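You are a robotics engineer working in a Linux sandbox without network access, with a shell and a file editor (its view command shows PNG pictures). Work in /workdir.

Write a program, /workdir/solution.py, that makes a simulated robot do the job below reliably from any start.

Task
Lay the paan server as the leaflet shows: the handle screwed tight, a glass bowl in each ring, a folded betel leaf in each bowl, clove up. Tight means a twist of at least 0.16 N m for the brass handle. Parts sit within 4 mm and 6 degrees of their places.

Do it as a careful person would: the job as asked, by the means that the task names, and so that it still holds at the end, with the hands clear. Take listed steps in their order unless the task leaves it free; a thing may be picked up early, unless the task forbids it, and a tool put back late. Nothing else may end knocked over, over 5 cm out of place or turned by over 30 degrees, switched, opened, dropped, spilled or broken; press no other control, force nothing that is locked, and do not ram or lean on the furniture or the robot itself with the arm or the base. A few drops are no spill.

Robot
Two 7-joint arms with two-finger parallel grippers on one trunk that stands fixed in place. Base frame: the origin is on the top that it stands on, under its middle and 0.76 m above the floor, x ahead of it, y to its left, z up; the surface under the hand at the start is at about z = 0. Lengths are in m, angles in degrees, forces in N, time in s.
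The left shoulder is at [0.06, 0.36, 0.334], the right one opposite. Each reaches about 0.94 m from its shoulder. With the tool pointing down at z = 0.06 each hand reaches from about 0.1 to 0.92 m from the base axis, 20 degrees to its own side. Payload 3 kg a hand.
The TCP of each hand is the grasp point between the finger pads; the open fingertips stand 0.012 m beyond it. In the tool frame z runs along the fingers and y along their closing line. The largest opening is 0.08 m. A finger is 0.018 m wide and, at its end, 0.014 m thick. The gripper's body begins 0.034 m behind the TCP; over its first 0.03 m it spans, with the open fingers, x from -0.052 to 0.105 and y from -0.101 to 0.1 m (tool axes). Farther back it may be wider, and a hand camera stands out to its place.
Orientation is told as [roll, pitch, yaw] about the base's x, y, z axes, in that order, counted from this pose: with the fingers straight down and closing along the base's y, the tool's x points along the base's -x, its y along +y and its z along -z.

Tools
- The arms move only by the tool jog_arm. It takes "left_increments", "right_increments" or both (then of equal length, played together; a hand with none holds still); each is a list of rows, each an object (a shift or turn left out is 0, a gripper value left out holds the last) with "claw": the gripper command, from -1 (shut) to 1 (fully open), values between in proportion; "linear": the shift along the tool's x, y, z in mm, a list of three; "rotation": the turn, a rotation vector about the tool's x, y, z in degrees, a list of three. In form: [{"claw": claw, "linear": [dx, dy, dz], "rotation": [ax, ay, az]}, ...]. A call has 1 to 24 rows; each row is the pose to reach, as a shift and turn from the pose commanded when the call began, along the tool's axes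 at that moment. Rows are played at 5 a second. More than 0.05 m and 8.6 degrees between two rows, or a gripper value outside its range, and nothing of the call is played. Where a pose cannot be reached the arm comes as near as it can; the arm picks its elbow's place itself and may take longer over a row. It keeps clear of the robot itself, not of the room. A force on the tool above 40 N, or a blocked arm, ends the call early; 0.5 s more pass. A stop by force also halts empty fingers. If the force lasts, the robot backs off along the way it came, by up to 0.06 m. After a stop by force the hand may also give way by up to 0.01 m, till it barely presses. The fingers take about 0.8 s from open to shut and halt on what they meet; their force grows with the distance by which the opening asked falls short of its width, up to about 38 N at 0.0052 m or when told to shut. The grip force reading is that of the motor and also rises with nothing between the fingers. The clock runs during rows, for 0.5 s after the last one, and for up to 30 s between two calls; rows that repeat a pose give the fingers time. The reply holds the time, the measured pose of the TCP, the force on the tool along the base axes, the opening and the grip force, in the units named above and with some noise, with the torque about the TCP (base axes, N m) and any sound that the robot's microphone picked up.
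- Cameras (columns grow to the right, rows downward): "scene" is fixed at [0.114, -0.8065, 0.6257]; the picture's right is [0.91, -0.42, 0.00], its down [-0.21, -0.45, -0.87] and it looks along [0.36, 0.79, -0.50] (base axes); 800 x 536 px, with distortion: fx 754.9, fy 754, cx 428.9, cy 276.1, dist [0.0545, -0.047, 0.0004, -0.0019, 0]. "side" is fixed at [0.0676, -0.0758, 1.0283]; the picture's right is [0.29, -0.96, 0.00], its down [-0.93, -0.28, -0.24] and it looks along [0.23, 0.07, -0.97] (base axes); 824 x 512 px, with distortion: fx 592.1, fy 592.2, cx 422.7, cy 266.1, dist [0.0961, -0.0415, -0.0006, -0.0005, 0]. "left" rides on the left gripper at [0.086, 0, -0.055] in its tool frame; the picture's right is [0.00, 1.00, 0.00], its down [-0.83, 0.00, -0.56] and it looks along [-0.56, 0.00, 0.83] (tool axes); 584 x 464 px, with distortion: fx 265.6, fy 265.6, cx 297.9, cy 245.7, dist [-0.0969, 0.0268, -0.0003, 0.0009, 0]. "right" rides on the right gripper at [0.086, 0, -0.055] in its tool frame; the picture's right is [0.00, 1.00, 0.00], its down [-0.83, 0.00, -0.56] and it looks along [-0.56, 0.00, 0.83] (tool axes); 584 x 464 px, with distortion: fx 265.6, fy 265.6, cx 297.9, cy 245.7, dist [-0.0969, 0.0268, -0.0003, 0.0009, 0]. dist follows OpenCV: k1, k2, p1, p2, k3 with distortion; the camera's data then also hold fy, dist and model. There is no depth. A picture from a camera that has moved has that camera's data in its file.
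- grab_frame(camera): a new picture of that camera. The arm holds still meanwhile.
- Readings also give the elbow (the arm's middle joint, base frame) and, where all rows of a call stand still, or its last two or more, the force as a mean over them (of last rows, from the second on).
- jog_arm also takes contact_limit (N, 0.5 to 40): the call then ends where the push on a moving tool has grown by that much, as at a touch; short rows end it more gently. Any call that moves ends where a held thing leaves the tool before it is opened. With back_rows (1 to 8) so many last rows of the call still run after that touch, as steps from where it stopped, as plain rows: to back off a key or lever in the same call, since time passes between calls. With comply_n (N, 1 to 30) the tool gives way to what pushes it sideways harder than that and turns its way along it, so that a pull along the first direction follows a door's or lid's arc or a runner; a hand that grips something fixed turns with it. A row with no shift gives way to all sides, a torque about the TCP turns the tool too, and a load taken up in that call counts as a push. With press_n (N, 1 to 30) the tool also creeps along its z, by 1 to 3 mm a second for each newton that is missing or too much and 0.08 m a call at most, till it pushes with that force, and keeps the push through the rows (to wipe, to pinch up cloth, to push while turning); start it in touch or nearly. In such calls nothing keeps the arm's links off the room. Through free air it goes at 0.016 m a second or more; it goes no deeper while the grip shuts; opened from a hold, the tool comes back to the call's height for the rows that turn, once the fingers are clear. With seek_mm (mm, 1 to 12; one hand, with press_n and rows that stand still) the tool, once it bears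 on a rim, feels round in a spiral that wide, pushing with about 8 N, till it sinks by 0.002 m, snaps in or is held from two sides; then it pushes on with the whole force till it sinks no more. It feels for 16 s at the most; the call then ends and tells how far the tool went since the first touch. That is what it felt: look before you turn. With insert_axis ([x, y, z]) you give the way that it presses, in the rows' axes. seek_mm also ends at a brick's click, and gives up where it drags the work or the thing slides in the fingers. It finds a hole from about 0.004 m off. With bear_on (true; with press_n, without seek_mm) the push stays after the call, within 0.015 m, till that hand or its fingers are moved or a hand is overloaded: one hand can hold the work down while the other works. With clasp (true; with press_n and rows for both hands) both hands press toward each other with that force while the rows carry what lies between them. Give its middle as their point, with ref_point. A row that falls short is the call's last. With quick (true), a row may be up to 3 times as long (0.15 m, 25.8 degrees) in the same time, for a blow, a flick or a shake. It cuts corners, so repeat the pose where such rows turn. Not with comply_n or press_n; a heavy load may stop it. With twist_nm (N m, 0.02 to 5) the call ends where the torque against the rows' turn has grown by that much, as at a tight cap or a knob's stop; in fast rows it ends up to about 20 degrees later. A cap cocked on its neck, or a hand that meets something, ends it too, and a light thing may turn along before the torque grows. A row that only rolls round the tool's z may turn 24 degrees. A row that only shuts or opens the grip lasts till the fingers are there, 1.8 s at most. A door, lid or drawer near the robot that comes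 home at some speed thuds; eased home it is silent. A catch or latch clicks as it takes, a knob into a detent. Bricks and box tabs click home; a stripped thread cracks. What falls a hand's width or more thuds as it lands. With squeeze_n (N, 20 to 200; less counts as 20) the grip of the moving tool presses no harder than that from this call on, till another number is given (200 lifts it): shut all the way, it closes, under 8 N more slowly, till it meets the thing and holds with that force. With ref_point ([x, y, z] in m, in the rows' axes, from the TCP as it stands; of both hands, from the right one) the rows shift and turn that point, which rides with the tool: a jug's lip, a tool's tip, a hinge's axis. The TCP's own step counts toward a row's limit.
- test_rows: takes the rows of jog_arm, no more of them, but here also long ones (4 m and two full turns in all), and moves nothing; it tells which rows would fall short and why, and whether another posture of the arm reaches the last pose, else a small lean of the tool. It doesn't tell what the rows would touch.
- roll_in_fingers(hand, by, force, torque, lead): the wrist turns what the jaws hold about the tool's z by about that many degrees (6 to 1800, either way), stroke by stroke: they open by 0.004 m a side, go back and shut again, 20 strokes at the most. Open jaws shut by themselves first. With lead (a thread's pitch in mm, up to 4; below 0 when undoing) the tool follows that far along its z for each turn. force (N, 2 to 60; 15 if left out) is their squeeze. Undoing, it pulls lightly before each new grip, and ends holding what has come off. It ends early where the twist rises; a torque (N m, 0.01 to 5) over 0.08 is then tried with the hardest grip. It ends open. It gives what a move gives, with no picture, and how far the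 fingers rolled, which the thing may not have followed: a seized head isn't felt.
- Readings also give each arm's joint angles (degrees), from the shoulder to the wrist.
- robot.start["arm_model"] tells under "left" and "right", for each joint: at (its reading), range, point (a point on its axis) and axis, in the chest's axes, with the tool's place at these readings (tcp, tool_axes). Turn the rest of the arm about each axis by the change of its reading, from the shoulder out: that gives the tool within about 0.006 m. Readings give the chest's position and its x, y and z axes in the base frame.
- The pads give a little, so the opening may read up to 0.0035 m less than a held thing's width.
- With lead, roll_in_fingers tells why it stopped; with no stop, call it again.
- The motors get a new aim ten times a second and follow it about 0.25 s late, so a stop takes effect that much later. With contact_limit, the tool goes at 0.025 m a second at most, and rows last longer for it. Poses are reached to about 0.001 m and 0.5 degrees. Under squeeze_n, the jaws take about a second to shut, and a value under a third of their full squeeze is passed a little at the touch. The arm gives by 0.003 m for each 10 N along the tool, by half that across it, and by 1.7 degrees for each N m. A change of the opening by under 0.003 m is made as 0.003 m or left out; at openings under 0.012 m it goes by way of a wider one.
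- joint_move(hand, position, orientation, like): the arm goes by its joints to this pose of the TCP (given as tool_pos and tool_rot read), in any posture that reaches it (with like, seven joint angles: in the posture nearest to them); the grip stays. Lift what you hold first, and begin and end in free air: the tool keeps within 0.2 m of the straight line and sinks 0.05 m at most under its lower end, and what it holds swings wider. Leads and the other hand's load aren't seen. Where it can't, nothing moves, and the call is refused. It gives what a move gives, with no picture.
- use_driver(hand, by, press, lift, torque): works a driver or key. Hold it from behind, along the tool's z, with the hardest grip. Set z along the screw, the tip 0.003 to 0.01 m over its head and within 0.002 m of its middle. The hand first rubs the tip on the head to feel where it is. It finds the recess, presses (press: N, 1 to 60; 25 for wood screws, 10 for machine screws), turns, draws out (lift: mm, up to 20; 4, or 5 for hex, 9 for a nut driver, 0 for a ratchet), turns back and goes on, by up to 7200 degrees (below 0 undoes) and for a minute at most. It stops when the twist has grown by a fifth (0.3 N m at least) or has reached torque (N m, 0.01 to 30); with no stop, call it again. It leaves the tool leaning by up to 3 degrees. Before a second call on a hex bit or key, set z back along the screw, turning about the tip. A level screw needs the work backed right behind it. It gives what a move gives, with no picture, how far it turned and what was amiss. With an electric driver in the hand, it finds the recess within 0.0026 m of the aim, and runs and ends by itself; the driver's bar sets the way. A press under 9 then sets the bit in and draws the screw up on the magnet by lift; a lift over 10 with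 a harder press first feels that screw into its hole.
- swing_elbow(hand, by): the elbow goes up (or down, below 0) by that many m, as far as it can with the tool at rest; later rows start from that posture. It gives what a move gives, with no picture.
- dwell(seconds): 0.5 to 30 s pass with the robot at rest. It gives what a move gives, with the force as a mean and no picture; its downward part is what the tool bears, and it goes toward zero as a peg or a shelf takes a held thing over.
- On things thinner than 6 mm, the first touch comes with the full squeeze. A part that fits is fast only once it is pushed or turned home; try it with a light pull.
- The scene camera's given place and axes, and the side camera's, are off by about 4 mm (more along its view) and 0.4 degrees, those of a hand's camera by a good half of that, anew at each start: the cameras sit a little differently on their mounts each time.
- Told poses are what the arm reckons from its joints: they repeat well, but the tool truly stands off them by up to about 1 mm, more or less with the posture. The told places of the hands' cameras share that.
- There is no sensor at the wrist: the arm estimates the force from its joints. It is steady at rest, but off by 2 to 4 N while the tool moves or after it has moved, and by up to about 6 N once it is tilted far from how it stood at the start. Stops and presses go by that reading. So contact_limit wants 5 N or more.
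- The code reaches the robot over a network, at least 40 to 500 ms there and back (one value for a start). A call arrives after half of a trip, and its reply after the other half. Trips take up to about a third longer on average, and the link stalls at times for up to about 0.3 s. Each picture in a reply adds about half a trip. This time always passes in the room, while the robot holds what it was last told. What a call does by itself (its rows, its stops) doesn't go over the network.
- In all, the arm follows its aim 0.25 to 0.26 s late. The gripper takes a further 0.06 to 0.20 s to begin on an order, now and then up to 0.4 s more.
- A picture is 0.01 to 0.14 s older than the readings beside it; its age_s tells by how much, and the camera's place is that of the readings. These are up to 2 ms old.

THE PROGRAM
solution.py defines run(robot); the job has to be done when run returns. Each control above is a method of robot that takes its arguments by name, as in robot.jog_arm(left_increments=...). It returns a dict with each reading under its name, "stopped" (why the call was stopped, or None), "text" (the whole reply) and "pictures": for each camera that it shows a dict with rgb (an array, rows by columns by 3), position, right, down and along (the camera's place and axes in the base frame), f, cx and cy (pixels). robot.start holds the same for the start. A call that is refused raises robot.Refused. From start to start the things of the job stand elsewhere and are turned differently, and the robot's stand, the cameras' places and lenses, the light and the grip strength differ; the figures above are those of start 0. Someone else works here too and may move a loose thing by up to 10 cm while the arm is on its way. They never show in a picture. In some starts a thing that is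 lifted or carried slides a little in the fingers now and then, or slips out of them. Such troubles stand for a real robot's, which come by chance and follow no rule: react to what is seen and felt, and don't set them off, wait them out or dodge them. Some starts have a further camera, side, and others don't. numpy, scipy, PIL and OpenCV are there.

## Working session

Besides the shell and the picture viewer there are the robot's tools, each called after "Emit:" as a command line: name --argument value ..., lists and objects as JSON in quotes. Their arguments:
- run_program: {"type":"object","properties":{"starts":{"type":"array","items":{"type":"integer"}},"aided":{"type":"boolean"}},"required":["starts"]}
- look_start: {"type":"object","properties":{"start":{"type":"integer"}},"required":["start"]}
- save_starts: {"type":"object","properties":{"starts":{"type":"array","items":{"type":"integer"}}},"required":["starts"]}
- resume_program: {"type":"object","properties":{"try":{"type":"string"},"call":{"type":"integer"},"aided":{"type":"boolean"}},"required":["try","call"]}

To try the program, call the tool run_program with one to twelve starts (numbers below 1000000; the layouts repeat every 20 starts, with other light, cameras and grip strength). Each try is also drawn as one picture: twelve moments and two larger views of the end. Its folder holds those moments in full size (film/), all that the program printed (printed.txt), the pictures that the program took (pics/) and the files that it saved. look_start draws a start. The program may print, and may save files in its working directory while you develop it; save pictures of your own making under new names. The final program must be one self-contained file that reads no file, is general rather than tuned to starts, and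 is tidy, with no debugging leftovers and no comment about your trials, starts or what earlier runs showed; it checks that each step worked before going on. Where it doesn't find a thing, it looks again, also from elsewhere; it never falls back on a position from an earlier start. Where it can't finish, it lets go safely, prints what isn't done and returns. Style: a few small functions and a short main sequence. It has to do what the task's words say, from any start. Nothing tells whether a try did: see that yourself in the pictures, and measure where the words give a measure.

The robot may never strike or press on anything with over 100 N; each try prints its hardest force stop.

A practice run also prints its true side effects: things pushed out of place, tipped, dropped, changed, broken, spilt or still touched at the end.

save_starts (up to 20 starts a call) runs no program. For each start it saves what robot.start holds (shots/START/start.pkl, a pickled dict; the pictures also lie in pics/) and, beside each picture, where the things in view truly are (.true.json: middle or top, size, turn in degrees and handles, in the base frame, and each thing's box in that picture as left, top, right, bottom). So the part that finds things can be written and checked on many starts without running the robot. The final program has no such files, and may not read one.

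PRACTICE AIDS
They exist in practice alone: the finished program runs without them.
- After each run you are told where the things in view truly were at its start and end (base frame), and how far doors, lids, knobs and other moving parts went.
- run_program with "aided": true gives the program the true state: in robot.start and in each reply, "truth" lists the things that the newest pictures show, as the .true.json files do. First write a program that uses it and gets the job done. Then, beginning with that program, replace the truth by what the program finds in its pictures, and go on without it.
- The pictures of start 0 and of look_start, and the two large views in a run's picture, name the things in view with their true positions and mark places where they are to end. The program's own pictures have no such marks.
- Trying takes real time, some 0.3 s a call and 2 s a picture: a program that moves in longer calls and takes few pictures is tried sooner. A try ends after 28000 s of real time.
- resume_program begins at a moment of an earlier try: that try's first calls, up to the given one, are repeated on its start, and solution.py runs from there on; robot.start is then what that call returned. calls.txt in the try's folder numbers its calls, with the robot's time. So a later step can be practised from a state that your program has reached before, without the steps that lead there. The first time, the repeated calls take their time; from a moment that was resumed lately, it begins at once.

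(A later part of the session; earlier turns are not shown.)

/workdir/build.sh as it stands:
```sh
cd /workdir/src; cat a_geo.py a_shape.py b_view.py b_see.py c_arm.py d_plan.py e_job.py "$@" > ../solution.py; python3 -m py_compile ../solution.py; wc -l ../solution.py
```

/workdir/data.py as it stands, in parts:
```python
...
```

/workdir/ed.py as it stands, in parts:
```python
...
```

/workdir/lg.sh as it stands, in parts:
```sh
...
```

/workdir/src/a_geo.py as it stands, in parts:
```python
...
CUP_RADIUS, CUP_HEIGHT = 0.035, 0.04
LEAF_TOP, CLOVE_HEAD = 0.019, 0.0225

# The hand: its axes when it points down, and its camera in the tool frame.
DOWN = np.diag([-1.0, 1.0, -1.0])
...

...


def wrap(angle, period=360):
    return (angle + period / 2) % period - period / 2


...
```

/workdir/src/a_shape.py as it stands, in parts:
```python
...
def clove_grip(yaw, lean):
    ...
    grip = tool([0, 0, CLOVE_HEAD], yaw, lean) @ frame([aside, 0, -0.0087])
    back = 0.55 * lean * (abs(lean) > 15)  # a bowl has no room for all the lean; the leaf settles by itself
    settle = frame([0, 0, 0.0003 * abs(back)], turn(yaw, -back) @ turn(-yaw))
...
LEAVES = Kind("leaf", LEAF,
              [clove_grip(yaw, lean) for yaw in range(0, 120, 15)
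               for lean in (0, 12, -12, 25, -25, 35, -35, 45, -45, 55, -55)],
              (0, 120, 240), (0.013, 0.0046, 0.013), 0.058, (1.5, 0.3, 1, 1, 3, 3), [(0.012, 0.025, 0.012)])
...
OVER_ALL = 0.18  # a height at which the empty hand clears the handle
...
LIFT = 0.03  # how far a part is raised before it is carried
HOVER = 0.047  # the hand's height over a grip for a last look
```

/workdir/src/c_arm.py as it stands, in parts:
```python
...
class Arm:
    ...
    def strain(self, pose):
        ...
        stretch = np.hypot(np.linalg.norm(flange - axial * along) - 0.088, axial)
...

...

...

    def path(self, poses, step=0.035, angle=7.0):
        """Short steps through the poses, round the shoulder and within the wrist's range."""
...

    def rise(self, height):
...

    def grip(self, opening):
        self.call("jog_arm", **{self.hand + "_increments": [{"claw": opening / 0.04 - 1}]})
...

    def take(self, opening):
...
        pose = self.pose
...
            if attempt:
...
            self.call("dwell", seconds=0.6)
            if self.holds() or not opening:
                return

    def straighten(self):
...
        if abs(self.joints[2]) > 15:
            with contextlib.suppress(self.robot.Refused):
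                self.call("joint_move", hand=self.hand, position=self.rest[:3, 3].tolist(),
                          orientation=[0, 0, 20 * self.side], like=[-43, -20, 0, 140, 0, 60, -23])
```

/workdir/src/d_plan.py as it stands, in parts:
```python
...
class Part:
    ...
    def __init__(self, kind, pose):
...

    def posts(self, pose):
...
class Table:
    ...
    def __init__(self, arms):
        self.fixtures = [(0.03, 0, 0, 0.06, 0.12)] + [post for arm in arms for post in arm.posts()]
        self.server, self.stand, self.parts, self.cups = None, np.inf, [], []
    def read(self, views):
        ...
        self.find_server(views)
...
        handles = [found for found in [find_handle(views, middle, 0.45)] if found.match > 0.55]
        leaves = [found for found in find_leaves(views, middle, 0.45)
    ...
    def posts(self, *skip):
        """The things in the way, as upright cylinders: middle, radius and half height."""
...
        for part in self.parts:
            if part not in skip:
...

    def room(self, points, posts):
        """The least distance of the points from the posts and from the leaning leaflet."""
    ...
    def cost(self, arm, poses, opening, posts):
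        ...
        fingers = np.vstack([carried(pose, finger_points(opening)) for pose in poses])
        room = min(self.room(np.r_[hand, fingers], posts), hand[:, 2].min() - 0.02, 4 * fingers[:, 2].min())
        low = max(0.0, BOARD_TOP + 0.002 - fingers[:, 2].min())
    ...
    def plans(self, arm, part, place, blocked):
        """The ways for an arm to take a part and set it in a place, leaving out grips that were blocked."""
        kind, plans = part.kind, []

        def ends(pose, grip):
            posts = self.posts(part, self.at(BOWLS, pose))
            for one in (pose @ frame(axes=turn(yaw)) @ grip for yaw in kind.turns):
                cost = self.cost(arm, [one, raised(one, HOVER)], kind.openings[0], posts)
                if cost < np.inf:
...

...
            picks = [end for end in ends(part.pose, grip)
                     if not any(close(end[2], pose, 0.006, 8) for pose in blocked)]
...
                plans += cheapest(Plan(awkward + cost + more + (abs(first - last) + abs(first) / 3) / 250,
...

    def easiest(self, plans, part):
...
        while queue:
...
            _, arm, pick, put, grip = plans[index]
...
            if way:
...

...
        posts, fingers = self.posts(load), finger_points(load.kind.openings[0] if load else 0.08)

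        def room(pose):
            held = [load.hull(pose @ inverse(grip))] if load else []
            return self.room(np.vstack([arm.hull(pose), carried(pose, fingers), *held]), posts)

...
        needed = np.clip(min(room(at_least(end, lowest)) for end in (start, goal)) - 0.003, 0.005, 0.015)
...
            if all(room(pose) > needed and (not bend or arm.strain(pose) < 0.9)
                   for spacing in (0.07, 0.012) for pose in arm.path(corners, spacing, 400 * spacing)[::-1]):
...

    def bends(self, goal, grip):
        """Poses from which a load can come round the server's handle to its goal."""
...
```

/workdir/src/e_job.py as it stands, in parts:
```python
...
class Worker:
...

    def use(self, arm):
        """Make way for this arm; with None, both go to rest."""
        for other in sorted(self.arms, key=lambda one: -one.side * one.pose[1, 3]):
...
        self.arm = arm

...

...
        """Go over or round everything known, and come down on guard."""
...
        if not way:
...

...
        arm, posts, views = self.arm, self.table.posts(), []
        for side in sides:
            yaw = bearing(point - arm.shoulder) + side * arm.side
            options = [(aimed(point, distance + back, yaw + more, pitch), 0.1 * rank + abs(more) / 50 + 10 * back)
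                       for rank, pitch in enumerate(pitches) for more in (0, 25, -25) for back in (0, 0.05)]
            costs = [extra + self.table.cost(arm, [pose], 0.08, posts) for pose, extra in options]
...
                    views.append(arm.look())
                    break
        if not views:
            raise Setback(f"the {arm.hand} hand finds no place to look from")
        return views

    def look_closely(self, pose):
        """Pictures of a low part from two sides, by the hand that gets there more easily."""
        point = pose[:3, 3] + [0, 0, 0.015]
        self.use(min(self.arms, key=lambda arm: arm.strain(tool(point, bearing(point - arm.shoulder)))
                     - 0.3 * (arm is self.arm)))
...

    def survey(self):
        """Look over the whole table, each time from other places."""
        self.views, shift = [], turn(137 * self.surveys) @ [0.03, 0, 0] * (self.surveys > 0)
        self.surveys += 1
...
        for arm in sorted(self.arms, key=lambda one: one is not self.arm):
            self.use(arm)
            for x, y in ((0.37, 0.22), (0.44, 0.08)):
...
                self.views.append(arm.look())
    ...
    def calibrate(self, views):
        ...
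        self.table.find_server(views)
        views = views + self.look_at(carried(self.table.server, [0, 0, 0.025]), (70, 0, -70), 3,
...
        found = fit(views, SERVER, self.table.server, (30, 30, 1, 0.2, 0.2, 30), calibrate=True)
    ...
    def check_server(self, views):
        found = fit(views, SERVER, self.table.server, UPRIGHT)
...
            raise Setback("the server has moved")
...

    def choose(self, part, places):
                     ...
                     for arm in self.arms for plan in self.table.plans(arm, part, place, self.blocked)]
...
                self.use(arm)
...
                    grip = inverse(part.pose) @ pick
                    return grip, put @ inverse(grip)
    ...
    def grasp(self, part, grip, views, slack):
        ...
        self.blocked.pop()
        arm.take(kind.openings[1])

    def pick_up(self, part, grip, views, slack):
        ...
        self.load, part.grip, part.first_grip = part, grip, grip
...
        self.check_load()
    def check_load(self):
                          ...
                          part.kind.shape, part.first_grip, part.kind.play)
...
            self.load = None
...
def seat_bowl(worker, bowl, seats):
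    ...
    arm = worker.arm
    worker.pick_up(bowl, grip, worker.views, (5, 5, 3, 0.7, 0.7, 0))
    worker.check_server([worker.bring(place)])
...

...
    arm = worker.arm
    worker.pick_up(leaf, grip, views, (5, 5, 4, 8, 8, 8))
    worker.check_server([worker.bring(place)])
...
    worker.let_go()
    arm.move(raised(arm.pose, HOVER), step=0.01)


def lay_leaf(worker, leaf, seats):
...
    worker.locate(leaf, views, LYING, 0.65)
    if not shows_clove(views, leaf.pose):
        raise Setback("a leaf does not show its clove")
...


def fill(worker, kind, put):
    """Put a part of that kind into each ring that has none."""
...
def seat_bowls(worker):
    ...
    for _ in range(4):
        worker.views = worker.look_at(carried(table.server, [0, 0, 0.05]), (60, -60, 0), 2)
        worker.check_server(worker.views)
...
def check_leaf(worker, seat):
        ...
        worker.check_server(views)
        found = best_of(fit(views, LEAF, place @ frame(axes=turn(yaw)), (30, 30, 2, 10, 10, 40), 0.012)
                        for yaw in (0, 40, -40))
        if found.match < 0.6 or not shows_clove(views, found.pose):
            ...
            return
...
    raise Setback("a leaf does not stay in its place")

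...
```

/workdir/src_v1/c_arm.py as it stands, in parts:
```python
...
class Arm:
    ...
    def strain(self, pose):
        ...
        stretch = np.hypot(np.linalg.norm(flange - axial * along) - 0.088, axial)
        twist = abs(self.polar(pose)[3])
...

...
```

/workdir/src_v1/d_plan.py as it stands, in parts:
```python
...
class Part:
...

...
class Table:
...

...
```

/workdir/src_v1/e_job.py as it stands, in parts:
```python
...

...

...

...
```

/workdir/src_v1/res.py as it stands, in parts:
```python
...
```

```bash
cd /workdir && python3 - <<'EOF'
from ed import *
sub('a_geo.py','''def wrap(angle''','''def backed(pose, height):
    """A tool pose drawn back along its fingers, but not too flatly, till it is that high."""
    slant = -pose[:2, 2] / max(-pose[2, 2], 2 * np.linalg.norm(pose[:2, 2]))
    return frame(np.r_[slant, 1] * max(0.0, height - pose[2, 3])) @ pose


def wrap(angle''')
# ---- arm
between('c_arm.py','    def rise(self, height):','    def grip(self','''    def rise(self, height):
        """Go straight up or, where the robot itself is in the way, back along the fingers."""
        goal = at_least(self.pose, height)
        self.jog(self.path([self.pose, goal if self.reaches(goal) else backed(self.pose, height)], 0.015))

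''')
between('c_arm.py','    def take(self, opening):',None,'''    def take(self, opening):
        """Close the fingers to an opening; while they do not bear, anew a little further and deeper."""
        pose = self.pose
        for attempt in range(4):
            if attempt:
                self.jog([pose @ frame([0, 0, 0.0006 * attempt])] * 2, opening + 0.007)
            self.grip(opening - 0.0003 * attempt)
            self.call("dwell", seconds=0.6)
            if self.holds() or not opening:
                return

    def right_elbow(self):
        """Bring the elbow of the resting arm upright again."""
        if abs(self.joints[2]) > 15:
            with contextlib.suppress(self.robot.Refused):
                self.call("joint_move", hand=self.hand, position=self.rest[:3, 3].tolist(),
                          orientation=[0, 0, 20 * self.side], like=[-43, -20, 0, 140, 0, 60, -23])
'''.replace('right_elbow','straighten'))
sub('c_arm.py','''    def path(self, poses''','''    def posts(self):
        """What the other hand has to keep clear of while this arm rests: its foot, column and shoulder."""
        across = turn(bearing(self.rest[:3, 3] - self.shoulder) + 90)[:, 0]
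        return [(*self.shoulder[:2], 0, 0.103, 0.168), (*self.shoulder, 0.075, 0.35)] + [
            (*self.shoulder + side * out * across, 0.07, half)
            for side in (1, -1) for out, half in ((0.07, 0.08), (0.045, 0.13))]

    def path(self, poses''',
'''        twist = abs(self.polar(pose)[3])
        crowding = (0.28 - np.hypot(flange[0], flange[1] + 2 * self.shoulder[1])) / 0.14
        return max(0.0, (0.29 - stretch) / 0.06, (stretch - 0.63) / 0.07, (twist - 125) / 30, crowding)''',
'''        return max(0.0, (0.29 - stretch) / 0.06, (stretch - 0.63) / 0.07, (abs(self.polar(pose)[3]) - 125) / 30)''')
# ---- planner
sub('d_plan.py','''        self.kind, self.pose, self.grip, self.first_grip = kind, pose, None, None
''','''        self.kind, self.pose, self.lift = kind, pose, kind.lift
        self.grip = self.first_grip = None
''',
'''[(*arm.shoulder, 0.08, 0.35) for arm in arms]''','''[post for arm in arms for post in arm.posts()]''',
'''        self.stand, middle = find_stand(views, self.server), self.server[:2, 3]
''','''        if self.stand == np.inf:
            self.stand = find_stand(views, self.server)
        middle = self.server[:2, 3]
''',
'''        posts = self.fixtures + [(*self.server[:3, 3], PLATE_RADIUS, RING_TOP)]
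        posts += [(*cup[:3, 3], CUP_RADIUS + 0.003, CUP_HEIGHT) for cup in self.cups]
''','''        posts = self.fixtures + [(*cup[:3, 3], CUP_RADIUS + 0.003, CUP_HEIGHT) for cup in self.cups]
        if self.server is not None:
            posts.append((*self.server[:3, 3], PLATE_RADIUS, RING_TOP))
''',
'''        for grip, awkward in kind.grips:
            picks = [end for end in ends(part.pose, grip)
                     if not any(close(end[2], pose, 0.006, 8) for pose in blocked)]
            for cost, last, put in ends(place, grip):''','''        for grip, awkward, settle in kind.grips:
            picks = [end for end in ends(part.pose, grip)
                     if not any(close(end[2], pose, 0.006, 8) for pose in blocked)]
            for cost, last, put in picks and ends(place, settle @ grip):''',
'''[one, raised(one, 0.025)]''','''[one, raised(one, HOVER)]''')
between('d_plan.py','    def easiest(self','    def bends(self','''    def easiest(self, plans, part):
        """The plans that have a clear way, each with that way; easy ones with a low way first."""
        queue = sorted((plan.cost, index, None) for index, plan in enumerate(plans))
        while queue:
            cost, index, way = heapq.heappop(queue)
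            _, arm, pick, put, grip = plans[index]
            start, goal = raised(pick, min(LIFT, part.lift)), raised(put, part.lift)
            if way:
                yield plans[index], way
            elif way := next(self.routes(arm, start, goal, part, grip), None):
                heapq.heappush(queue, (cost + 30 * (way[0] - goal)[2, 3], index, way))

    def routes(self, arm, start, goal, load=None, grip=None):
        """Clear ways to the goal, each by its corners: low ones with a load, else above everything."""
        posts, fingers = self.posts(load), finger_points(load.kind.openings[0] if load else 0.08)

        def room(pose):
            held = [load.hull(pose @ inverse(grip))] if load else []
            return self.room(np.vstack([arm.hull(pose), carried(pose, fingers), *held]), posts)

        if close(start, goal, 0.015, 8) or load and close(start, goal, 0.025, 180) and all(
                self.room(arm.hull(pose), posts) > 0.004 for pose in arm.path([start, goal], 0.01, 5)):
            yield [goal]
        lowest = max(start[2, 3], goal[2, 3]) if load else OVER_ALL
        needed = np.clip(min(room(at_least(end, lowest)) for end in (start, goal)) - 0.003, 0.005, 0.015)
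        ways = [(at_least, []), (backed, [])] + [(at_least, [bend]) for bend in (self.bends(goal, grip) if load else ())]
        for height, (lifted, bend) in itertools.product(lowest + np.arange(0, 0.17, 0.02), ways):
            corners = [lifted(pose, height) for pose in (start, *bend, goal)]
            if all(room(pose) > needed and (not bend or arm.strain(pose) < 0.9)
                   for spacing in (0.07, 0.012) for pose in arm.path(corners, spacing, 400 * spacing)[::-1]):
                yield corners + [goal]

''')
# ---- worker
between('e_job.py','    def use(self, arm):','    def look_at(self','''    def use(self, arm):
        """Make way for this arm; with None, both go to rest."""
        for other in sorted(self.arms, key=lambda one: -one.side * one.pose[1, 3]):
            if other is not arm and not close(other.pose, other.rest, 0.02, 10):
                self.arm = other
                self.travel(other.rest)
                other.straighten()
        self.arm = arm

    def way_to(self, goal, *onward):
        """The corners of a clear way that the arm can follow, also onward from its end; else None."""
        routes = self.table.routes(self.arm, self.arm.pose, goal, self.load, self.load and self.load.grip)
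        return next((way for way in itertools.islice(routes, 3 if onward else 10)
                     if self.arm.reaches(*way, *onward)), None)

    def travel(self, goal, opening=None, way=None):
        """Go over or round everything known, and come down on guard."""
        way = way or self.way_to(goal)
        if not way:
            raise Setback(f"there is no clear way for the {self.arm.hand} hand")
        if way[:-1]:
            self.arm.move(*way[:-1], step=0.02 if self.load else 0.04, opening=opening)
        if not close(self.arm.pose, goal, 0.0005 if self.load else 0.003, 1):
            self.arm.move(goal, step=0.005, opening=opening, contact_limit=15)

''')
between('e_job.py','    def look_at(self','    def survey(self','''    def look_at(self, point, sides, count, pitches=(20, 28, 10, 0, -10), distance=0.25):
        """So many pictures of a point, with the hand turned by about so many degrees from the arm's line."""
        arm, posts, views = self.arm, self.table.posts(), []
        for side in sides:
            yaw = bearing(point - arm.shoulder) + side * arm.side
            options = [(aimed(point, distance + back, yaw + more, pitch), 0.1 * rank + abs(more) / 50 + 10 * back)
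                       for rank, pitch in enumerate(pitches) for more in (0, 25, -25) for back in (0, 0.05)]
            costs = [extra + self.table.cost(arm, [pose], 0.08, posts) for pose, extra in options]
            for pose in [options[index][0] for index in np.argsort(costs)[:6] if costs[index] < np.inf]:
                if way := len(views) < count and self.way_to(pose, pose):
                    self.travel(pose, 0.08, way)
                    views.append(arm.look())
                    break
        if not views:
            raise Setback(f"the {arm.hand} hand finds no place to look from")
        return views

    def look_closely(self, pose):
        """Pictures of a low part from two sides, by the hand that gets there more easily."""
        point = pose[:3, 3] + [0, 0, 0.015]
        self.use(min(self.arms, key=lambda arm: arm.strain(tool(point, bearing(point - arm.shoulder)))
                     - 0.3 * (arm is self.arm)))
        return self.look_at(point, (40, -50, -115, 90), 2, distance=0.22)

''')
sub('e_job.py','''        self.surveys += 1
''','''        self.surveys += 1
        for arm in self.arms:
            arm.rise(SURVEY_HEIGHT)
''',
'''arm.move(arm.aloft(), tool([x, 0.03 + y * arm.side, 0.33] + shift, 0, 34), opening=0.08)''','''self.travel(tool([x, 0.03 + y * arm.side, SURVEY_HEIGHT] + shift, 0, 34), 0.08)''',
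'''[0, 0, 0.025]), (70, 0, -70))''','''[0, 0, 0.025]), (70, 0, -70), 3,
                                     (10, 20, 0, 30, -10))''',
'''(60, -60), (20, 28, 10), 0.25)''','''(60, -60, 0), 2)''',
'''        self.arm.move(raised(self.arm.pose, LIFT), step=0.006)''','''        self.arm.move(raised(self.arm.pose, min(LIFT, part.lift)), step=0.006)''',
'''        if not self.arm.holds() and (found.match < 0.4 or self.arm.opening < SHUT):''','''        if not self.arm.holds() and (found.match < 0.6 or self.arm.opening < SHUT):''',
'''(5, 5, 5, 0.7, 0.7, 0)''','''(5, 5, 3, 0.7, 0.7, 0)''',
'''        if found.match < 0.15 or not close(found.pose, self.table.server, 0.0025, 2):
            raise Setback("the server has moved")
''','''        if found.match < 0.15 or not close(found.pose, self.table.server, 0.0035, 2):
            raise Setback("the server has moved")
        if len(views) > 1 and found.match > 0.45:
            self.table.server = found.pose
''')
between('e_job.py','            for _, arm, pick, put, _ in self.table.easiest','                    grip = inverse(part.pose) @ pick','''            for (_, arm, pick, put, _), way in self.table.easiest(plans, part):
                self.use(arm)
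                if self.way_to(raised(pick, HOVER), pick, *way, put):
''')
between('e_job.py','def lowest_release(','def fill(','''def move_leaf(worker, leaf, places, views):
    """Take a leaf by its clove and set it down in one of the places."""
    grip, place = worker.choose(leaf, places)
    arm = worker.arm
    worker.pick_up(leaf, grip, views, (5, 5, 4, 8, 8, 8))
    worker.check_server([worker.bring(place)])
    arm.feel(place @ leaf.grip)
    worker.let_go()
    arm.move(raised(arm.pose, HOVER), step=0.01)


def lay_leaf(worker, leaf, seats):
    views = worker.look_closely(leaf.pose)
    worker.locate(leaf, views, LYING, 0.65)
    if not shows_clove(views, leaf.pose):
        raise Setback("a leaf does not show its clove")
    move_leaf(worker, leaf, [leaf_place(worker.table, seat) for seat in seats], views)


''')
sub('e_job.py','''        straighten_leaf(worker, leaf, place, views)
''','''        leaf.lift = 0.005
        move_leaf(worker, leaf, [place], views)
''','''(30, 30, 0.5, 8, 8, 40), 0.012)
                        for yaw in (0, 40, -40))''','''(30, 30, 2, 10, 10, 40), 0.012)
                        for yaw in (0, 40, -40))''')
sub('a_shape.py','LIFT = 0.03 ','SURVEY_HEIGHT = 0.33  # one at which it clears the leaflet too\nLIFT = 0.03 ')
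EOF
python3 - <<'EOF'
s=open('/workdir/t11.py').read()
s=s.replace("c,a,pick,put,grip=P;rt=tb.route(a,raised(pick,0.03),raised(put,p.kind.lift),p,grip)","(c,a,pick,put,grip),rt=P")
s=s.replace("'  %s","' %s").replace("r=' %s%s%.1f/%d/h%d'%(p.kind.name[0],a.hand[0].upper(),c,180-tilt(put),","r=' %s%s%.1f/%d/h%d'%(p.kind.name[0],a.hand[0].upper(),c,180.1-tilt(grip),")
s=s.replace("o+=do(Part(CLOVES,x@LEAF_PLACE@nudge([4,2,0,0,0,12])),[x@LEAF_PLACE])","q=Part(LEAVES,x@LEAF_PLACE@nudge([4,2,0,0,0,12]));q.lift=.005;o+=do(q,[x@LEAF_PLACE])")
open('/workdir/t11.py','w').write(s)
EOF
cd /workdir; sh build.sh dev.py res.py; OMP_NUM_THREADS=1 timeout 550 python3 t11.py 0
```

```text
1262 ../solution.py
0:  hL0.0/0/h44 bR1.2/12/h50 bR1.1/12/h51 bR1.1/12/h51 lL0.7/0/h104 lL0.6/0/h104 lR1.0/0/h104 lL2.1/0/h27 lR2.1/0/h27 lL2.1/0/h26 9s
1:  hR0.0/0/h44 bR1.3/12/h50 bR1.1/12/h51 bR1.1/12/h51 lL1.5/0/h106 lL0.6/0/h105 lL0.6/0/h105 5s
2:  hL0.0/0/h44 bR1.3/12/h50 bR1.1/12/h51 bR1.1/12/h51 lL1.4/0/h104 lL0.7/0/h104 lL0.7/0/h105 4s
3:  hR0.0/0/h44 bR1.3/12/h50 bR1.2/12/h51 bR1.1/12/h51 lR3.2/12/h105 lR0.7/0/h104 lL4.9/25/h110 6s
4:  hR0.0/0/h44 bR1.5/12/h50 bR1.2/12/h51 bR1.1/12/h51 lR4.7/25/h107 lL0.7/0/h104 lL0.6/0/h104 lL2.1/0/h27 lR2.1/0/h27 lL2.1/0/h26 8s
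5:  hR0.0/0/h44 bR1.2/12/h151 bR1.2/12/h51 bR2.0/12/h51 lR0.8/0/h104 lR0.6/0/h105 lR0.6/0/h104 11s
6:  hL0.0/0/h43 bR1.2/12/h50 bR1.1/12/h51 bR1.1/12/h51 lL11.6/55/h114 lL0.9/0/h105 lL0.7/0/h105 4s
7:  hL0.1/0/h44 bR1.2/12/h50 bR1.1/12/h51 bR1.1/12/h51 lL2.0/0/h105 lL0.6/0/h105 lL1.6/0/h106 4s
8:  hR0.0/0/h44 bR1.4/12/h50 bR1.1/12/h51 bL1.1/12/h51 lL0.7/0/h105 lL1.1/0/h104 lL0.7/0/h105 lL2.1/0/h27 lR2.1/0/h27 lL2.1/0/h26 9s
9:  hL0.0/0/h43 bR1.2/12/h51 bR1.1/12/h51 bR1.1/12/h51 lL2.0/0/h105 lL0.6/0/h105 lL0.5/0/h104 5s
10:  hR0.0/0/h44 bR1.2/12/h151 bR1.2/12/h51 bR2.0/12/h51 lR3.8/12/h110 lL0.7/0/h105 lR0.7/0/h105 13s
11:  hR0.0/0/h44 bR1.2/12/h151 bR1.2/12/h51 bR2.0/12/h51 lR1.1/0/h104 lL0.7/0/h105 lR0.5/0/h104 13s
12:  hL0.0/0/h44 bR1.2/12/h51 bR1.1/12/h51 bR1.1/12/h51 lL3.5/0/h110 lL0.6/0/h104 lR0.7/0/h104 lL2.1/0/h27 lR2.1/0/h27 lL2.1/0/h26 9s
13:  hL0.0/0/h44 bR1.3/12/h50 bR1.1/12/h51 bR1.1/12/h51 lL13.9/45/h112 lL1.2/0/h104 lL0.7/0/h104 5s
14:  hL0.0/0/h44 bR1.3/12/h50 bR1.1/12/h51 bR1.1/12/h51 lL3.8/0/h105 lL0.6/0/h104 lL0.5/0/h105 5s
15:  hL0.0/0/h44 bR1.2/12/h50 bR1.1/12/h51 bR1.1/12/h51 lL0.8/0/h104 lL0.7/0/h105 lR0.7/0/h104 5s
16:  hR0.0/0/h44 bR1.4/12/h50 bR1.2/12/h51 bR2.0/12/h51 lR1.4/12/h105 lL0.6/0/h105 lR0.6/0/h104 lL2.1/0/h27 lR2.1/0/h27 lR2.2/0/h26 12s
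17:  hR0.0/0/h44 bR1.4/12/h50 bR1.1/12/h51 bL1.1/12/h51 lL0.7/0/h104 lL0.6/0/h105 lL0.7/0/h104 7s
18:  hL0.0/0/h44 bR1.2/12/h50 bR1.1/12/h51 bR1.1/12/h51 lL0.5/0/h105 lL0.6/0/h105 lR0.7/0/h104 5s
19:  hR0.0/0/h44 bR1.3/12/h50 bR1.2/12/h51 bR1.1/12/h51 lR3.2/12/h105 lR0.7/0/h105 lL0.6/0/h105 8s
```

Emit:
resume_program --try "runs/016_start26" --call 112 --aided true

```text
start 26: the program ran to its end; ended at 1076 s after 468 calls; force stops 0; side effects: none; picture: runs/019_start26/film.png
truly, at the start (base frame, m): paan server middle [0.295, 0.004, 0.016], turned -89.0 degrees; glass serving bowl middle [0.187, 0.2, 0.035], turned -90.0 degrees; folded betel leaf middle [0.152, -0.255, 0.015], turned -40.0 degrees; glass serving bowl middle [0.305, 0.2, 0.035], turned -50.0 degrees; folded betel leaf middle [0.27, -0.198, 0.02], turned 86.0 degrees; glass serving bowl middle [0.423, 0.2, 0.035], turned -10.0 degrees; folded betel leaf middle [0.351, -0.215, 0.02], turned -28.0 degrees; brass handle middle [0.42, -0.188, 0.071], turned -90.0 degrees; leaflet middle [0.593, -0.03, 0.133], turned -90.0 degrees; lid middle [0.55, -0.43, 0.093], turned -102.0 degrees; lid middle [0.51, -0.6, 0.059], turned -12.0 degrees; steel cup of cardamom pods middle [0.365, -0.385, 0.02], turned -90.0 degrees; honey jar middle [0.55, -0.43, 0.048], turned -102.0 degrees; food box middle [0.51, -0.6, 0.03], turned -12.0 degrees; side plate middle [0.26, -0.585, 0.01], turned -90.0 degrees; steel cup of rock sugar middle [0.42, -0.305, 0.02], turned -90.0 degrees
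truly, at the end (base frame, m): paan server middle [0.294, 0.004, 0.016], turned -89.0 degrees; glass serving bowl middle [0.263, -0.05, 0.043], turned -178.0 degrees; folded betel leaf middle [0.152, -0.255, 0.015], turned -40.0 degrees; glass serving bowl middle [0.356, 0.004, 0.043], turned -64.0 degrees; folded betel leaf middle [0.256, 0.06, 0.033], turned 149.0 degrees; glass serving bowl middle [0.26, 0.056, 0.043], turned -9.0 degrees; folded betel leaf middle [0.359, 0.008, 0.033], turned 29.0 degrees; brass handle middle [0.294, 0.004, 0.082], turned -50.0 degrees; lid middle [0.51, -0.6, 0.059], turned -12.0 degrees; side plate middle [0.26, -0.585, 0.01], turned -90.0 degrees; napkin middle [0.26, 0.635, 0.002], its own corners [[0.183, 0.703, 0.001], [0.182, 0.697, 0.002], [0.187, 0.698, 0.003], [0.189, 0.7, 0.004]], 27% lying open; food box middle [0.51, -0.6, 0.03], turned -12.0 degrees; lid middle [0.55, -0.43, 0.093], turned -102.0 degrees; fresh betel leaf middle [0.349, 0.444, 0.005], its own corners [[0.291, 0.461, 0.004], [0.306, 0.402, 0.006], [0.362, 0.412, 0.005], [0.345, 0.479, 0.004]], 100% lying open; steel thali middle [0.32, 0.41, 0.012], turned -90.0 degrees; steel cup of cardamom pods middle [0.365, -0.385, 0.02], turned -90.0 degrees
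Setback: neither hand can get the leaf to its place
Setback: neither hand can get the leaf to its place
Setback: neither hand can get the leaf to its place
Setback: neither hand can get the leaf to its place
Setback: neither hand can get the leaf to its place
Setback: neither hand can get the leaf to its place
Setback: neither hand can get the leaf to its place
Setback: neither hand can get the leaf to its place
Setback: neither hand can get the leaf to its place
Setback: neither hand can get the leaf to its place
Not done: a leaf in each bowl
END calls 468 pics 96 clock 1075.7 real 1036
```

```bash
cd /workdir; sh lg.sh $(ls runs | tail -1) 90
```

```text
 fit 20 calibrate l 5 m0.67 server [293   4   0] t0.1 err [-0.7 -0.5 -0.1] T0
 fit 37 calibrate r 5 m0.65 server [293   4   0] t0.1 err [-0.5 -0.2 -0.5] T0
 survey 37 7.7s stand 0.498 cups 3 [('h', 293, 4, 21, 1), ('l', 347, -213, 9, 2), ('l', 270, -202, 9, 2), ('l', 150, -246, 7, 37), ('b', 262, -51, 16, 0), ('b', 356, 3, 1
 fit 55 lay_leaf l 2 m0.79 leaf [ 150 -245    7] t39.6 err [-1.1 -0.3  0.5] T32 y1.7
 clove 55 True yaw 81.7 leaf [ 150 -245    7] t39.6 err [-1.1 -0.3  0.5] T32 y1.7
Setback: neither hand can get the leaf to its place
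 survey 77 7.5s stand 0.498 cups 3 [('h', 293, 4, 21, 0), ('l', 347, -213, 9, 1), ('l', 270, -202, 9, 2), ('l', 150, -247, 7, 34), ('b', 262, -51, 16, 0), ('b', 356, 3, 1
 fit 95 lay_leaf l 2 m0.86 leaf [ 151 -245    8] t39.0 err [-1.1  0.6  2. ] T32 y1.4
 clove 95 True yaw 81.4 leaf [ 151 -245    8] t39.0 err [-1.1  0.6  2. ] T32 y1.4
Setback: neither hand can get the leaf to its place
 survey 116 8.4s stand 0.498 cups 3 [('h', 293, 4, 22, 1), ('l', 346, -213, 10, 5), ('l', 270, -202, 10, 1), ('l', 150, -246, 8, 37), ('b', 356, 4, 16, 0), ('b', 262, -50
 fit 133 lay_leaf l 2 m1.00 leaf [ 270 -202    9] t1.4 err [ 0.2 -0.4  1.5] T0 y0.2
 clove 133 True yaw 86.2 leaf [ 270 -202    9] t1.4 err [ 0.2 -0.4  1.5] T0 y0.2
 fit 138 grasp l 3 m0.98 leaf [ 270 -202    9] t0.4 err [ 0.  -0.5  1.8] T0 y0.2
 grip 141 l 0.0046 -> 0.0047 1.9 [ 0.2694 -0.2028  0.0398] [0.1, 0.5, -78.9] [-0.8, 1.1, 1.1]
 fit 144 held l 1 m0.84 leaf [ 269 -203   39] t0.9 err [ 0.2 -1.4  0.8] T0 y2.0
 fit 148 held l 1 m0.68 leaf [260  58  80] t0.6 err [ 0.3 -0.1  0.9] T1 y2.1
 grip 152 l 0.013 -> 0.0127 0.0 [0.2604 0.0578 0.0527] [0.5, 0.0, -16.0] [0.4, -0.6, 1.8]
 fit 161 lay_leaf l 2 m1.00 leaf [ 346 -214   11] t1.2 err [-0.8 -0.4  3.1] T0 y-0.2
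 clove 161 True yaw 91.8 leaf [ 346 -214   11] t1.2 err [-0.8 -0.4  3.1] T0 y-0.2
 fit 166 grasp l 3 m0.98 leaf [ 346 -214   10] t2.3 err [-0.8 -0.3  2.7] T0 y0.0
 grip 169 l 0.0046 -> 0.0047 0.0 [ 0.3473 -0.2124  0.0421] [-0.9, -1.9, -102.9] [0.7, -0.7, 1.0]
 grip 172 l 0.0043 -> 0.0046 2.1 [ 0.3476 -0.2127  0.0413] [-0.9, -1.9, -102.9] [1.1, -0.2, 1.0]
 fit 175 held l 1 m0.93 leaf [ 346 -215   41] t4.0 err [-1.4 -1.2  2.2] T0 y0.5
 fit 179 held l 1 m0.81 leaf [356   4  79] t3.8 err [ 0.2 -1.3  1.9] T4 y1.8
 grip 183 l 0.013 -> 0.0125 0.0 [0.3566 0.0048 0.0542] [0.9, 5.8, -45.1] [-0.5, 0.5, 1.7]
 fit 192 lay_leaf l 2 m0.82 leaf [ 150 -244    8] t37.2 err [-1.3  1.   2. ] T32 y1.8
 clove 192 True yaw 79.1 leaf [ 150 -244    8] t37.2 err [-1.3  1.   2. ] T32 y1.8
Setback: neither hand can get the leaf to its place
 survey 212 7.6s stand 0.498 cups 3 [('h', 293, 4, 21, 1), ('l', 354, 7, 23, 3), ('l', 150, -246, 8, 38), ('l', 260, 58, 23, 1), ('b', 356, 4, 16, 0), ('b', 261, -50, 16,
 fit 230 lay_leaf l 2 m0.82 leaf [ 150 -245    8] t39.1 err [-1.   0.3  1.3] T32 y1.5
 clove 230 True yaw 77.3 leaf [ 150 -245    8] t39.1 err [-1.   0.3  1.3] T32 y1.5
Setback: neither hand can get the leaf to its place
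 survey 250 7.8s stand 0.498 cups 3 [('h', 293, 4, 21, 0), ('l', 355, 7, 23, 2), ('l', 150, -246, 8, 38), ('l', 260, 58, 23, 2), ('b', 356, 4, 16, 0), ('b', 262, -50, 16,
 fit 268 lay_leaf l 2 m0.84 leaf [ 150 -244    8] t38.6 err [-1.2  0.8  1.6] T32 y2.7
 clove 268 True yaw 79.9 leaf [ 150 -244    8] t38.6 err [-1.2  0.8  1.6] T32 y2.7
Setback: neither hand can get the leaf to its place
 survey 288 8.5s stand 0.498 cups 3 [('h', 294, 4, 21, 0), ('l', 355, 7, 23, 2), ('l', 150, -247, 7, 35), ('l', 260, 57, 23, 4), ('b', 262, -50, 16, 0), ('b', 356, 4, 16,
 fit 305 lay_leaf l 2 m0.78 leaf [ 150 -245    7] t38.6 err [-1.1  0.5  1.1] T32 y2.0
 clove 305 True yaw 82.0 leaf [ 150 -245    7] t38.6 err [-1.1  0.5  1.1] T32 y2.0
Setback: neither hand can get the leaf to its place
 survey 327 7.7s stand 0.498 cups 3 [('h', 294, 4, 21, 0), ('l', 354, 7, 23, 5), ('l', 149, -247, 6, 34), ('l', 260, 58, 23, 3), ('b', 356, 4, 16, 0), ('b', 262, -50, 16,
 fit 346 lay_leaf l 2 m0.89 leaf [ 150 -245    8] t36.8 err [-0.9  0.8  1.8] T32 y2.4
 clove 346 True yaw 82.4 leaf [ 150 -245    8] t36.8 err [-0.9  0.8  1.8] T32 y2.4
Setback: neither hand can get the leaf to its place
 survey 366 8.2s stand 0.498 cups 3 [('h', 293, 4, 21, 1), ('l', 355, 6, 23, 2), ('l', 151, -246, 8, 39), ('l', 259, 57, 23, 5), ('b', 356, 3, 16, 0), ('b', 262, -51, 16,
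 fit 383 lay_leaf l 2 m0.84 leaf [ 150 -244    8] t38.2 err [-1.3  0.9  1.8] T32 y1.3
 clove 383 True yaw 78.3 leaf [ 150 -244    8] t38.2 err [-1.3  0.9  1.8] T32 y1.3
Setback: neither hand can get the leaf to its place
 survey 404 6.8s stand 0.498 cups 3 [('h', 293, 3, 21, 1), ('l', 354, 7, 22, 3), ('l', 149, -247, 7, 34), ('l', 260, 57, 22, 3), ('b', 356, 5, 16, 0), ('b', 261, -51, 16,
 fit 422 lay_leaf l 2 m0.82 leaf [ 151 -244    8] t38.8 err [-1.   0.8  1.7] T32 y1.9
 clove 422 True yaw 78.9 leaf [ 151 -244    8] t38.8 err [-1.   0.8  1.7] T32 y1.9
Setback: neither hand can get the leaf to its place
 survey 444 8.3s stand 0.498 cups 3 [('h', 294, 4, 21, 0), ('l', 354, 7, 23, 4), ('l', 150, -246, 7, 35), ('l', 260, 58, 23, 2), ('b', 356, 3, 16, 0), ('b', 262, -51, 16,
 fit 462 lay_leaf l 2 m0.82 leaf [ 150 -245    8] t39.1 err [-1.1  0.5  1.8] T32 y1.8
 clove 462 True yaw 78.2 leaf [ 150 -245    8] t39.1 err [-1.1  0.5  1.8] T32 y1.8
Setback: neither hand can get the leaf to its place
Not done: a leaf in each bowl
END calls 468 pics 96 clock 1075.7 real 1036
```

```bash
cd /workdir; grep -c "test:" runs/019_start26/log.txt; cat > t14.py <<'EOF'
from off import *
run=sys.argv[1];n=int(sys.argv[2]);T=table(run,n)
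P0=[f for f in fits(run) if f['n']==n][0]['pose']
leaf=T.at(LEAVES,P0); leaf.pose=P0; np.set_printoptions(precision=3);print(leaf.pose,carried(P0,[0,0,CLOVE_HEAD]))
arm=ARMS[0];posts=T.posts(leaf)
out=[]
for g,c,s in LEAVES.grips:
    for k in LEAVES.turns:
        P=leaf.pose@frame(axes=turn(k))@g
        h=arm.hull(P);f=carried(P,finger_points(0.013))
        out.append((round(T.room(np.r_[h,f],posts),3),round(T.room(arm.hull(raised(P,HOVER)),posts),3),c,round(arm.strain(P),2),round(f[:,2].min(),4),round(h[:,2].min(),3),np.round(P[:3,2],2).tolist(),round(arm.polar(P)[3])))
for o in sorted(out)[::-1][:14]: print(*o)
V=[v['call'] for v in views(run) if v['call']<=n][-2:]
cv2.imwrite('v/a.png',np.hstack([crop(w:=at(run,c),draw(w,LEAF,P0,z=4),P0[:3,3]+[0,0,.012],0.045,4,450) for c in V]))
EOF
python3 t14.py runs/019_start26 55
```

```text
0Traceback (most recent call last):
  File "/workdir/t14.py", line 2, in <module>
    run=sys.argv[1];n=int(sys.argv[2]);T=table(run,n)
                                         ~~~~~^^^^^^^
  File "/workdir/off.py", line 47, in table
    vs=[v for v in views(run) if v['call']<=n and v['stack'][-2]=='survey'][-4:]
                   ~~~~~^^^^^
  File "/workdir/data.py", line 5, in views
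    assert len(fs)==len(L),(run,len(fs),len(L))
           ^^^^^^^^^^^^^^^
AssertionError: ('runs/019_start26', 97, 96)
```

View /workdir/v/a.png

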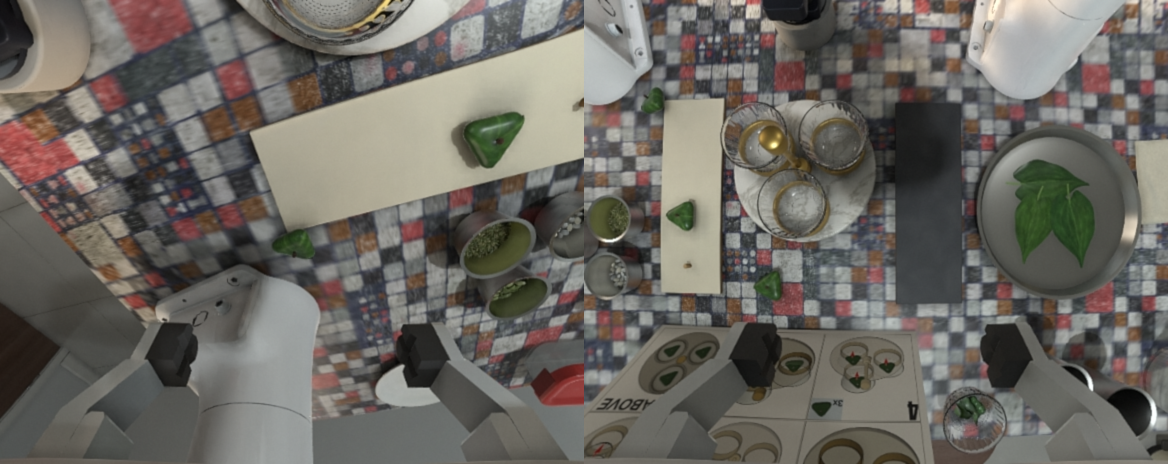

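```bash
cd /workdir; sed -i 's/    assert len(fs)==len(L).*/    fs=fs[len(fs)-len(L):]/' data.py; cat data.py; python3 t14.py runs/019_start26 55
```

```text
import pickle,glob,cv2,numpy as np,os,json
def views(run):
    L=pickle.load(open(f'{run}/views.pkl','rb'))
    fs=sorted(f for f in glob.glob(f'{run}/pics/*.png') if not os.path.basename(f).startswith('000'))
    fs=fs[len(fs)-len(L):]
    for v,f in zip(L,fs):
        v['file']=f; v['run']=run
    return L
def pic(v):
    p=dict(v['cam']); p['rgb']=cv2.imread(v['file'])[:,:,::-1].copy(); return p
RUNS=sorted(glob.glob('runs/009_*'),key=lambda s:int(s.split('start')[1]))
[[ 0.756  0.622 -0.204  0.15 ]
 [-0.597  0.527 -0.604 -0.245]
 [-0.268  0.579  0.77   0.007]
 [ 0.     0.     0.     1.   ]] [ 0.146 -0.259  0.024]
-0.005 -0.005 5.5 0.0 0.0121 0.014 [-0.54, 0.06, -0.84] -14
-0.007 -0.007 5.5 0.06 0.0099 -0.003 [-0.63, 0.22, -0.74] -29
-0.008 -0.008 5.5 0.0 0.0149 0.032 [-0.39, -0.09, -0.92] -1
-0.011 -0.011 5.5 0.75 0.0084 -0.017 [-0.68, 0.39, -0.62] -46
-0.012 -0.012 5.5 0.0 0.0181 0.048 [-0.21, -0.2, -0.96] 11
-0.016 -0.016 5.5 0.0 0.0191 0.049 [-0.01, -0.27, -0.96] 23
-0.017 -0.017 4.5 0.0 0.0124 0.018 [-0.42, 0.18, -0.89] -14
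-0.02 -0.02 5.5 0.0 0.0158 0.038 [0.2, -0.3, -0.93] 34
-0.02 -0.02 4.5 0.2 0.0101 0.002 [-0.5, 0.32, -0.8] -29
-0.02 -0.02 4.5 0.0 0.0153 0.036 [-0.3, 0.05, -0.95] -1
-0.023 -0.023 5.5 1.43 0.0078 -0.027 [-0.67, 0.55, -0.49] -65
-0.023 -0.023 4.5 0.8 0.0086 -0.012 [-0.54, 0.46, -0.7] -46
-0.026 -0.031 4.5 0.0 0.0185 0.054 [-0.14, -0.04, -0.99] 11
-0.027 -0.027 5.5 0.0 0.0129 0.02 [0.4, -0.29, -0.87] 47
```

View /workdir/v/a.png

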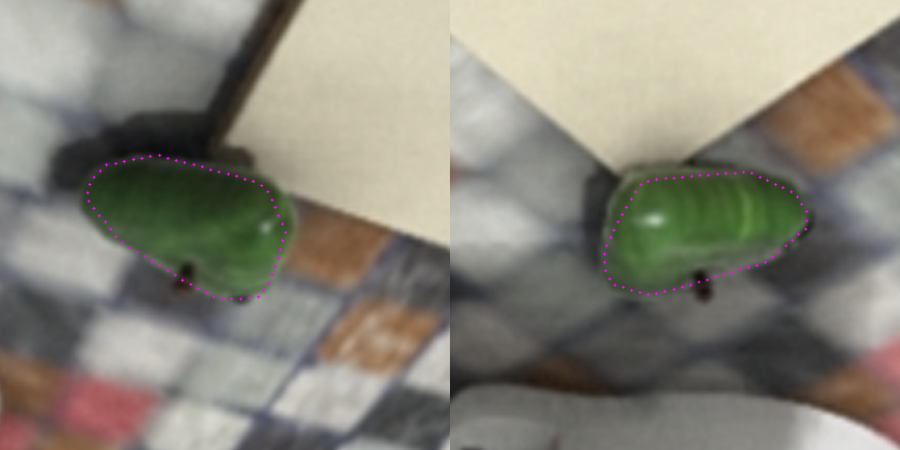

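```bash
cd /workdir; python3 - <<'EOF'
from ed import *
sub('a_shape.py','''0.55 * lean * (abs(lean) > 15)  # a bowl has no room for all the lean; the leaf settles by itself''','''0.47 * lean * (abs(lean) > 30)  # a bowl has no room for all of a steep lean; the leaf settles by itself''',
'''[clove_grip(yaw, lean) for yaw in range(0, 120, 15)
               for lean in (0, 12, -12, 25, -25, 35, -35, 45, -45, 55, -55)]''','''[clove_grip(yaw, lean) for yaw in range(0, 120, 10) for lean in range(-66, 67, 11)]''')
sub('c_arm.py','''    def take(self, opening):''','''    def take(self, opening, inward):''','''[pose @ frame([0, 0, 0.0006 * attempt])] * 2''','''[frame(0.0008 * attempt * inward) @ pose] * 2''','''a little further and deeper''','''a little further and more inward''')
sub('d_plan.py','''        def ends(pose, grip):
            posts = self.posts(part, self.at(BOWLS, pose))
            for''','''        here, there = (self.around(part, pose) for pose in (part.pose, place))

        def ends(pose, grip, posts):
            for''','''        kind, plans = part.kind, []

''','''        kind, plans = part.kind, []
''','ends(part.pose, grip)','ends(part.pose, grip, here)','ends(place, settle @ grip)','ends(place, settle @ grip, there)',
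'''    def room(self, points''','''    def around(self, part, pose):
        """The things in the way of a hand on a part at that pose; of a bowl that it lies in, only the rim."""
        bowl = self.at(BOWLS, pose)
        rim = carried(bowl.pose, circle(RIM_RADIUS, RIM_HEIGHT, 36)) if bowl and bowl is not part else []
        return np.vstack([self.posts(part, bowl), *[(*point, 0.002, 0.002) for point in rim]])

    def room(self, points''')
sub('e_job.py','arm.take(kind.openings[1])','arm.take(kind.openings[1], -part.pose[:3, 2])',
'''    grip, place = worker.choose(leaf, places)
    arm = worker.arm
    worker.pick_up(leaf, grip, views, (5, 5, 4, 8, 8, 8))
''','''    slack = (5, 5, 4, 8, 8, 8)
    if tilt(leaf.pose) < 8:
        level = min(LEVELS, key=lambda height: abs(height + 0.001 - leaf.pose[2, 3]))
        leaf.pose, slack = frame([*leaf.pose[:2, 3], level], turn(bearing(leaf.pose[:, 0]))), (5, 5, 0, 0, 0, 8)
    grip, place = worker.choose(leaf, places)
    arm = worker.arm
    worker.pick_up(leaf, grip, views, slack)
''')
sub('a_geo.py','LEAF_TOP, CLOVE_HEAD = 0.019, 0.0225\n','LEAF_TOP, CLOVE_HEAD = 0.019, 0.0225\nLEVELS = (0, BOARD_TOP, PLATE_TOP, PLATE_TOP + BOWL_FLOOR)\n')
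sub('dev.py','''    if not str(a[0]).startswith(' '): _b.print(*a)
''','''    if not str(a[0]).startswith(' '): _b.print(*a)
    if a[0]=='Setback:':
        _SB.append(str(a[1]))
        if _SB.count(str(a[1]))>3: raise SystemExit('dev: same setback again')
_SB=[]
''')
EOF
python3 t14.py runs/019_start26 55 | head -12;python3 t14.py runs/016_start33 184 | head -12; sh build.sh dev.py res.py
```

```text
[[ 0.756  0.622 -0.204  0.15 ]
 [-0.597  0.527 -0.604 -0.245]
 [-0.268  0.579  0.77   0.007]
 [ 0.     0.     0.     1.   ]] [ 0.146 -0.259  0.024]
0.006 0.006 6.6 0.0 0.0145 0.019 [-0.48, -0.24, -0.84] -1
0.003 0.003 6.6 0.0 0.0165 0.024 [-0.36, -0.32, -0.88] 7
0.0 0.002 6.6 0.93 0.008 -0.027 [-0.81, 0.35, -0.47] -52
0.0 0.0 6.6 0.0 0.0188 0.028 [-0.21, -0.39, -0.89] 15
-0.001 0.009 6.6 0.0 0.0126 0.013 [-0.6, -0.13, -0.79] -10
-0.003 -0.003 6.6 0.0 0.0187 0.028 [-0.06, -0.44, -0.89] 22
-0.005 -0.005 5.5 0.0 0.0113 0.008 [-0.57, 0.11, -0.81] -19
-0.006 -0.006 5.5 0.0 0.0129 0.02 [-0.49, 0.01, -0.87] -10
[[ 0.612 -0.791  0.003  0.137]
 [ 0.731  0.564 -0.385 -0.243]
 [ 0.303  0.238  0.923  0.005]
 [ 0.     0.     0.     1.   ]] [ 0.137 -0.252  0.026]
0.017 0.031 6.6 0.0 0.0166 -0.014 [-0.56, -0.51, -0.65] 2
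0.016 0.033 6.6 0.0 0.0156 -0.019 [-0.68, -0.41, -0.61] -8
0.016 0.016 5.5 0.0 0.0168 0.006 [-0.5, -0.38, -0.78] 2
0.015 0.028 6.6 0.0 0.0177 -0.01 [-0.43, -0.59, -0.69] 12
0.014 0.018 5.5 0.0 0.0158 0.001 [-0.61, -0.29, -0.74] -8
0.013 0.013 5.5 0.0 0.0179 0.011 [-0.38, -0.45, -0.81] 12
0.011 0.016 5.5 0.0 0.015 -0.005 [-0.69, -0.18, -0.7] -18
0.01 0.028 6.6 0.0 0.0144 -0.031 [-0.85, -0.16, -0.51] -29
1276 ../solution.py
```

```bash
cd /workdir; python3 - <<'EOF'
from ed import *
sub('d_plan.py','hand[:, 2].min() - 0.02,','hand[:, 2].min() - 0.016,')
EOF
sh build.sh dev.py res.py
```

```text
1276 ../solution.py
```

Emit:
resume_program --try "runs/016_start26" --call 112 --aided true

```text
start 26: the program crashed; ended at 480 s after 142 calls; force stops 0; side effects: none; picture: runs/020_start26/film.png
truly, at the start (base frame, m): paan server middle [0.295, 0.004, 0.016], turned -89.0 degrees; glass serving bowl middle [0.187, 0.2, 0.035], turned -90.0 degrees; folded betel leaf middle [0.152, -0.255, 0.015], turned -40.0 degrees; glass serving bowl middle [0.305, 0.2, 0.035], turned -50.0 degrees; folded betel leaf middle [0.27, -0.198, 0.02], turned 86.0 degrees; glass serving bowl middle [0.423, 0.2, 0.035], turned -10.0 degrees; folded betel leaf middle [0.351, -0.215, 0.02], turned -28.0 degrees; brass handle middle [0.42, -0.188, 0.071], turned -90.0 degrees; leaflet middle [0.593, -0.03, 0.133], turned -90.0 degrees; lid middle [0.55, -0.43, 0.093], turned -102.0 degrees; lid middle [0.51, -0.6, 0.059], turned -12.0 degrees; steel cup of cardamom pods middle [0.365, -0.385, 0.02], turned -90.0 degrees; honey jar middle [0.55, -0.43, 0.048], turned -102.0 degrees; food box middle [0.51, -0.6, 0.03], turned -12.0 degrees; side plate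 middle [0.26, -0.585, 0.01], turned -90.0 degrees; steel cup of rock sugar middle [0.42, -0.305, 0.02], turned -90.0 degrees
truly, at the end (base frame, m): paan server middle [0.294, 0.004, 0.016], turned -89.0 degrees; glass serving bowl middle [0.263, -0.05, 0.043], turned -178.0 degrees; folded betel leaf middle [0.152, -0.255, 0.015], turned -40.0 degrees; glass serving bowl middle [0.356, 0.004, 0.043], turned -64.0 degrees; folded betel leaf middle [0.27, -0.198, 0.02], turned 86.0 degrees; glass serving bowl middle [0.26, 0.056, 0.043], turned -9.0 degrees; folded betel leaf middle [0.351, -0.215, 0.02], turned -28.0 degrees; brass handle middle [0.294, 0.004, 0.082], turned -50.0 degrees; leaf board middle [0.305, -0.188, 0.01], turned -90.0 degrees; steel cup of fennel seeds middle [0.33, -0.3, 0.02], turned -90.0 degrees; steel cup of cardamom pods middle [0.365, -0.385, 0.02], turned -90.0 degrees; steel cup of rock sugar middle [0.42, -0.305, 0.02], turned -90.0 degrees; lid middle [0.51, -0.6, 0.059], turned -12.0 degrees; side plate middle [0.26, -0.585, 0.01], turned -90.0 degrees; food box middle [0.51, -0.6, 0.03], turned -12.0 degrees; lid middle [0.55, -0.43, 0.093], turned -102.0 degrees
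Setback: the leaf is not where it was expected
Setback: the leaf is not where it was expected
Setback: there is no clear way for the left hand
Setback: there is no clear way for the left hand
Setback: there is no clear way for the left hand
Setback: there is no clear way for the left hand
dev: same setback again
```

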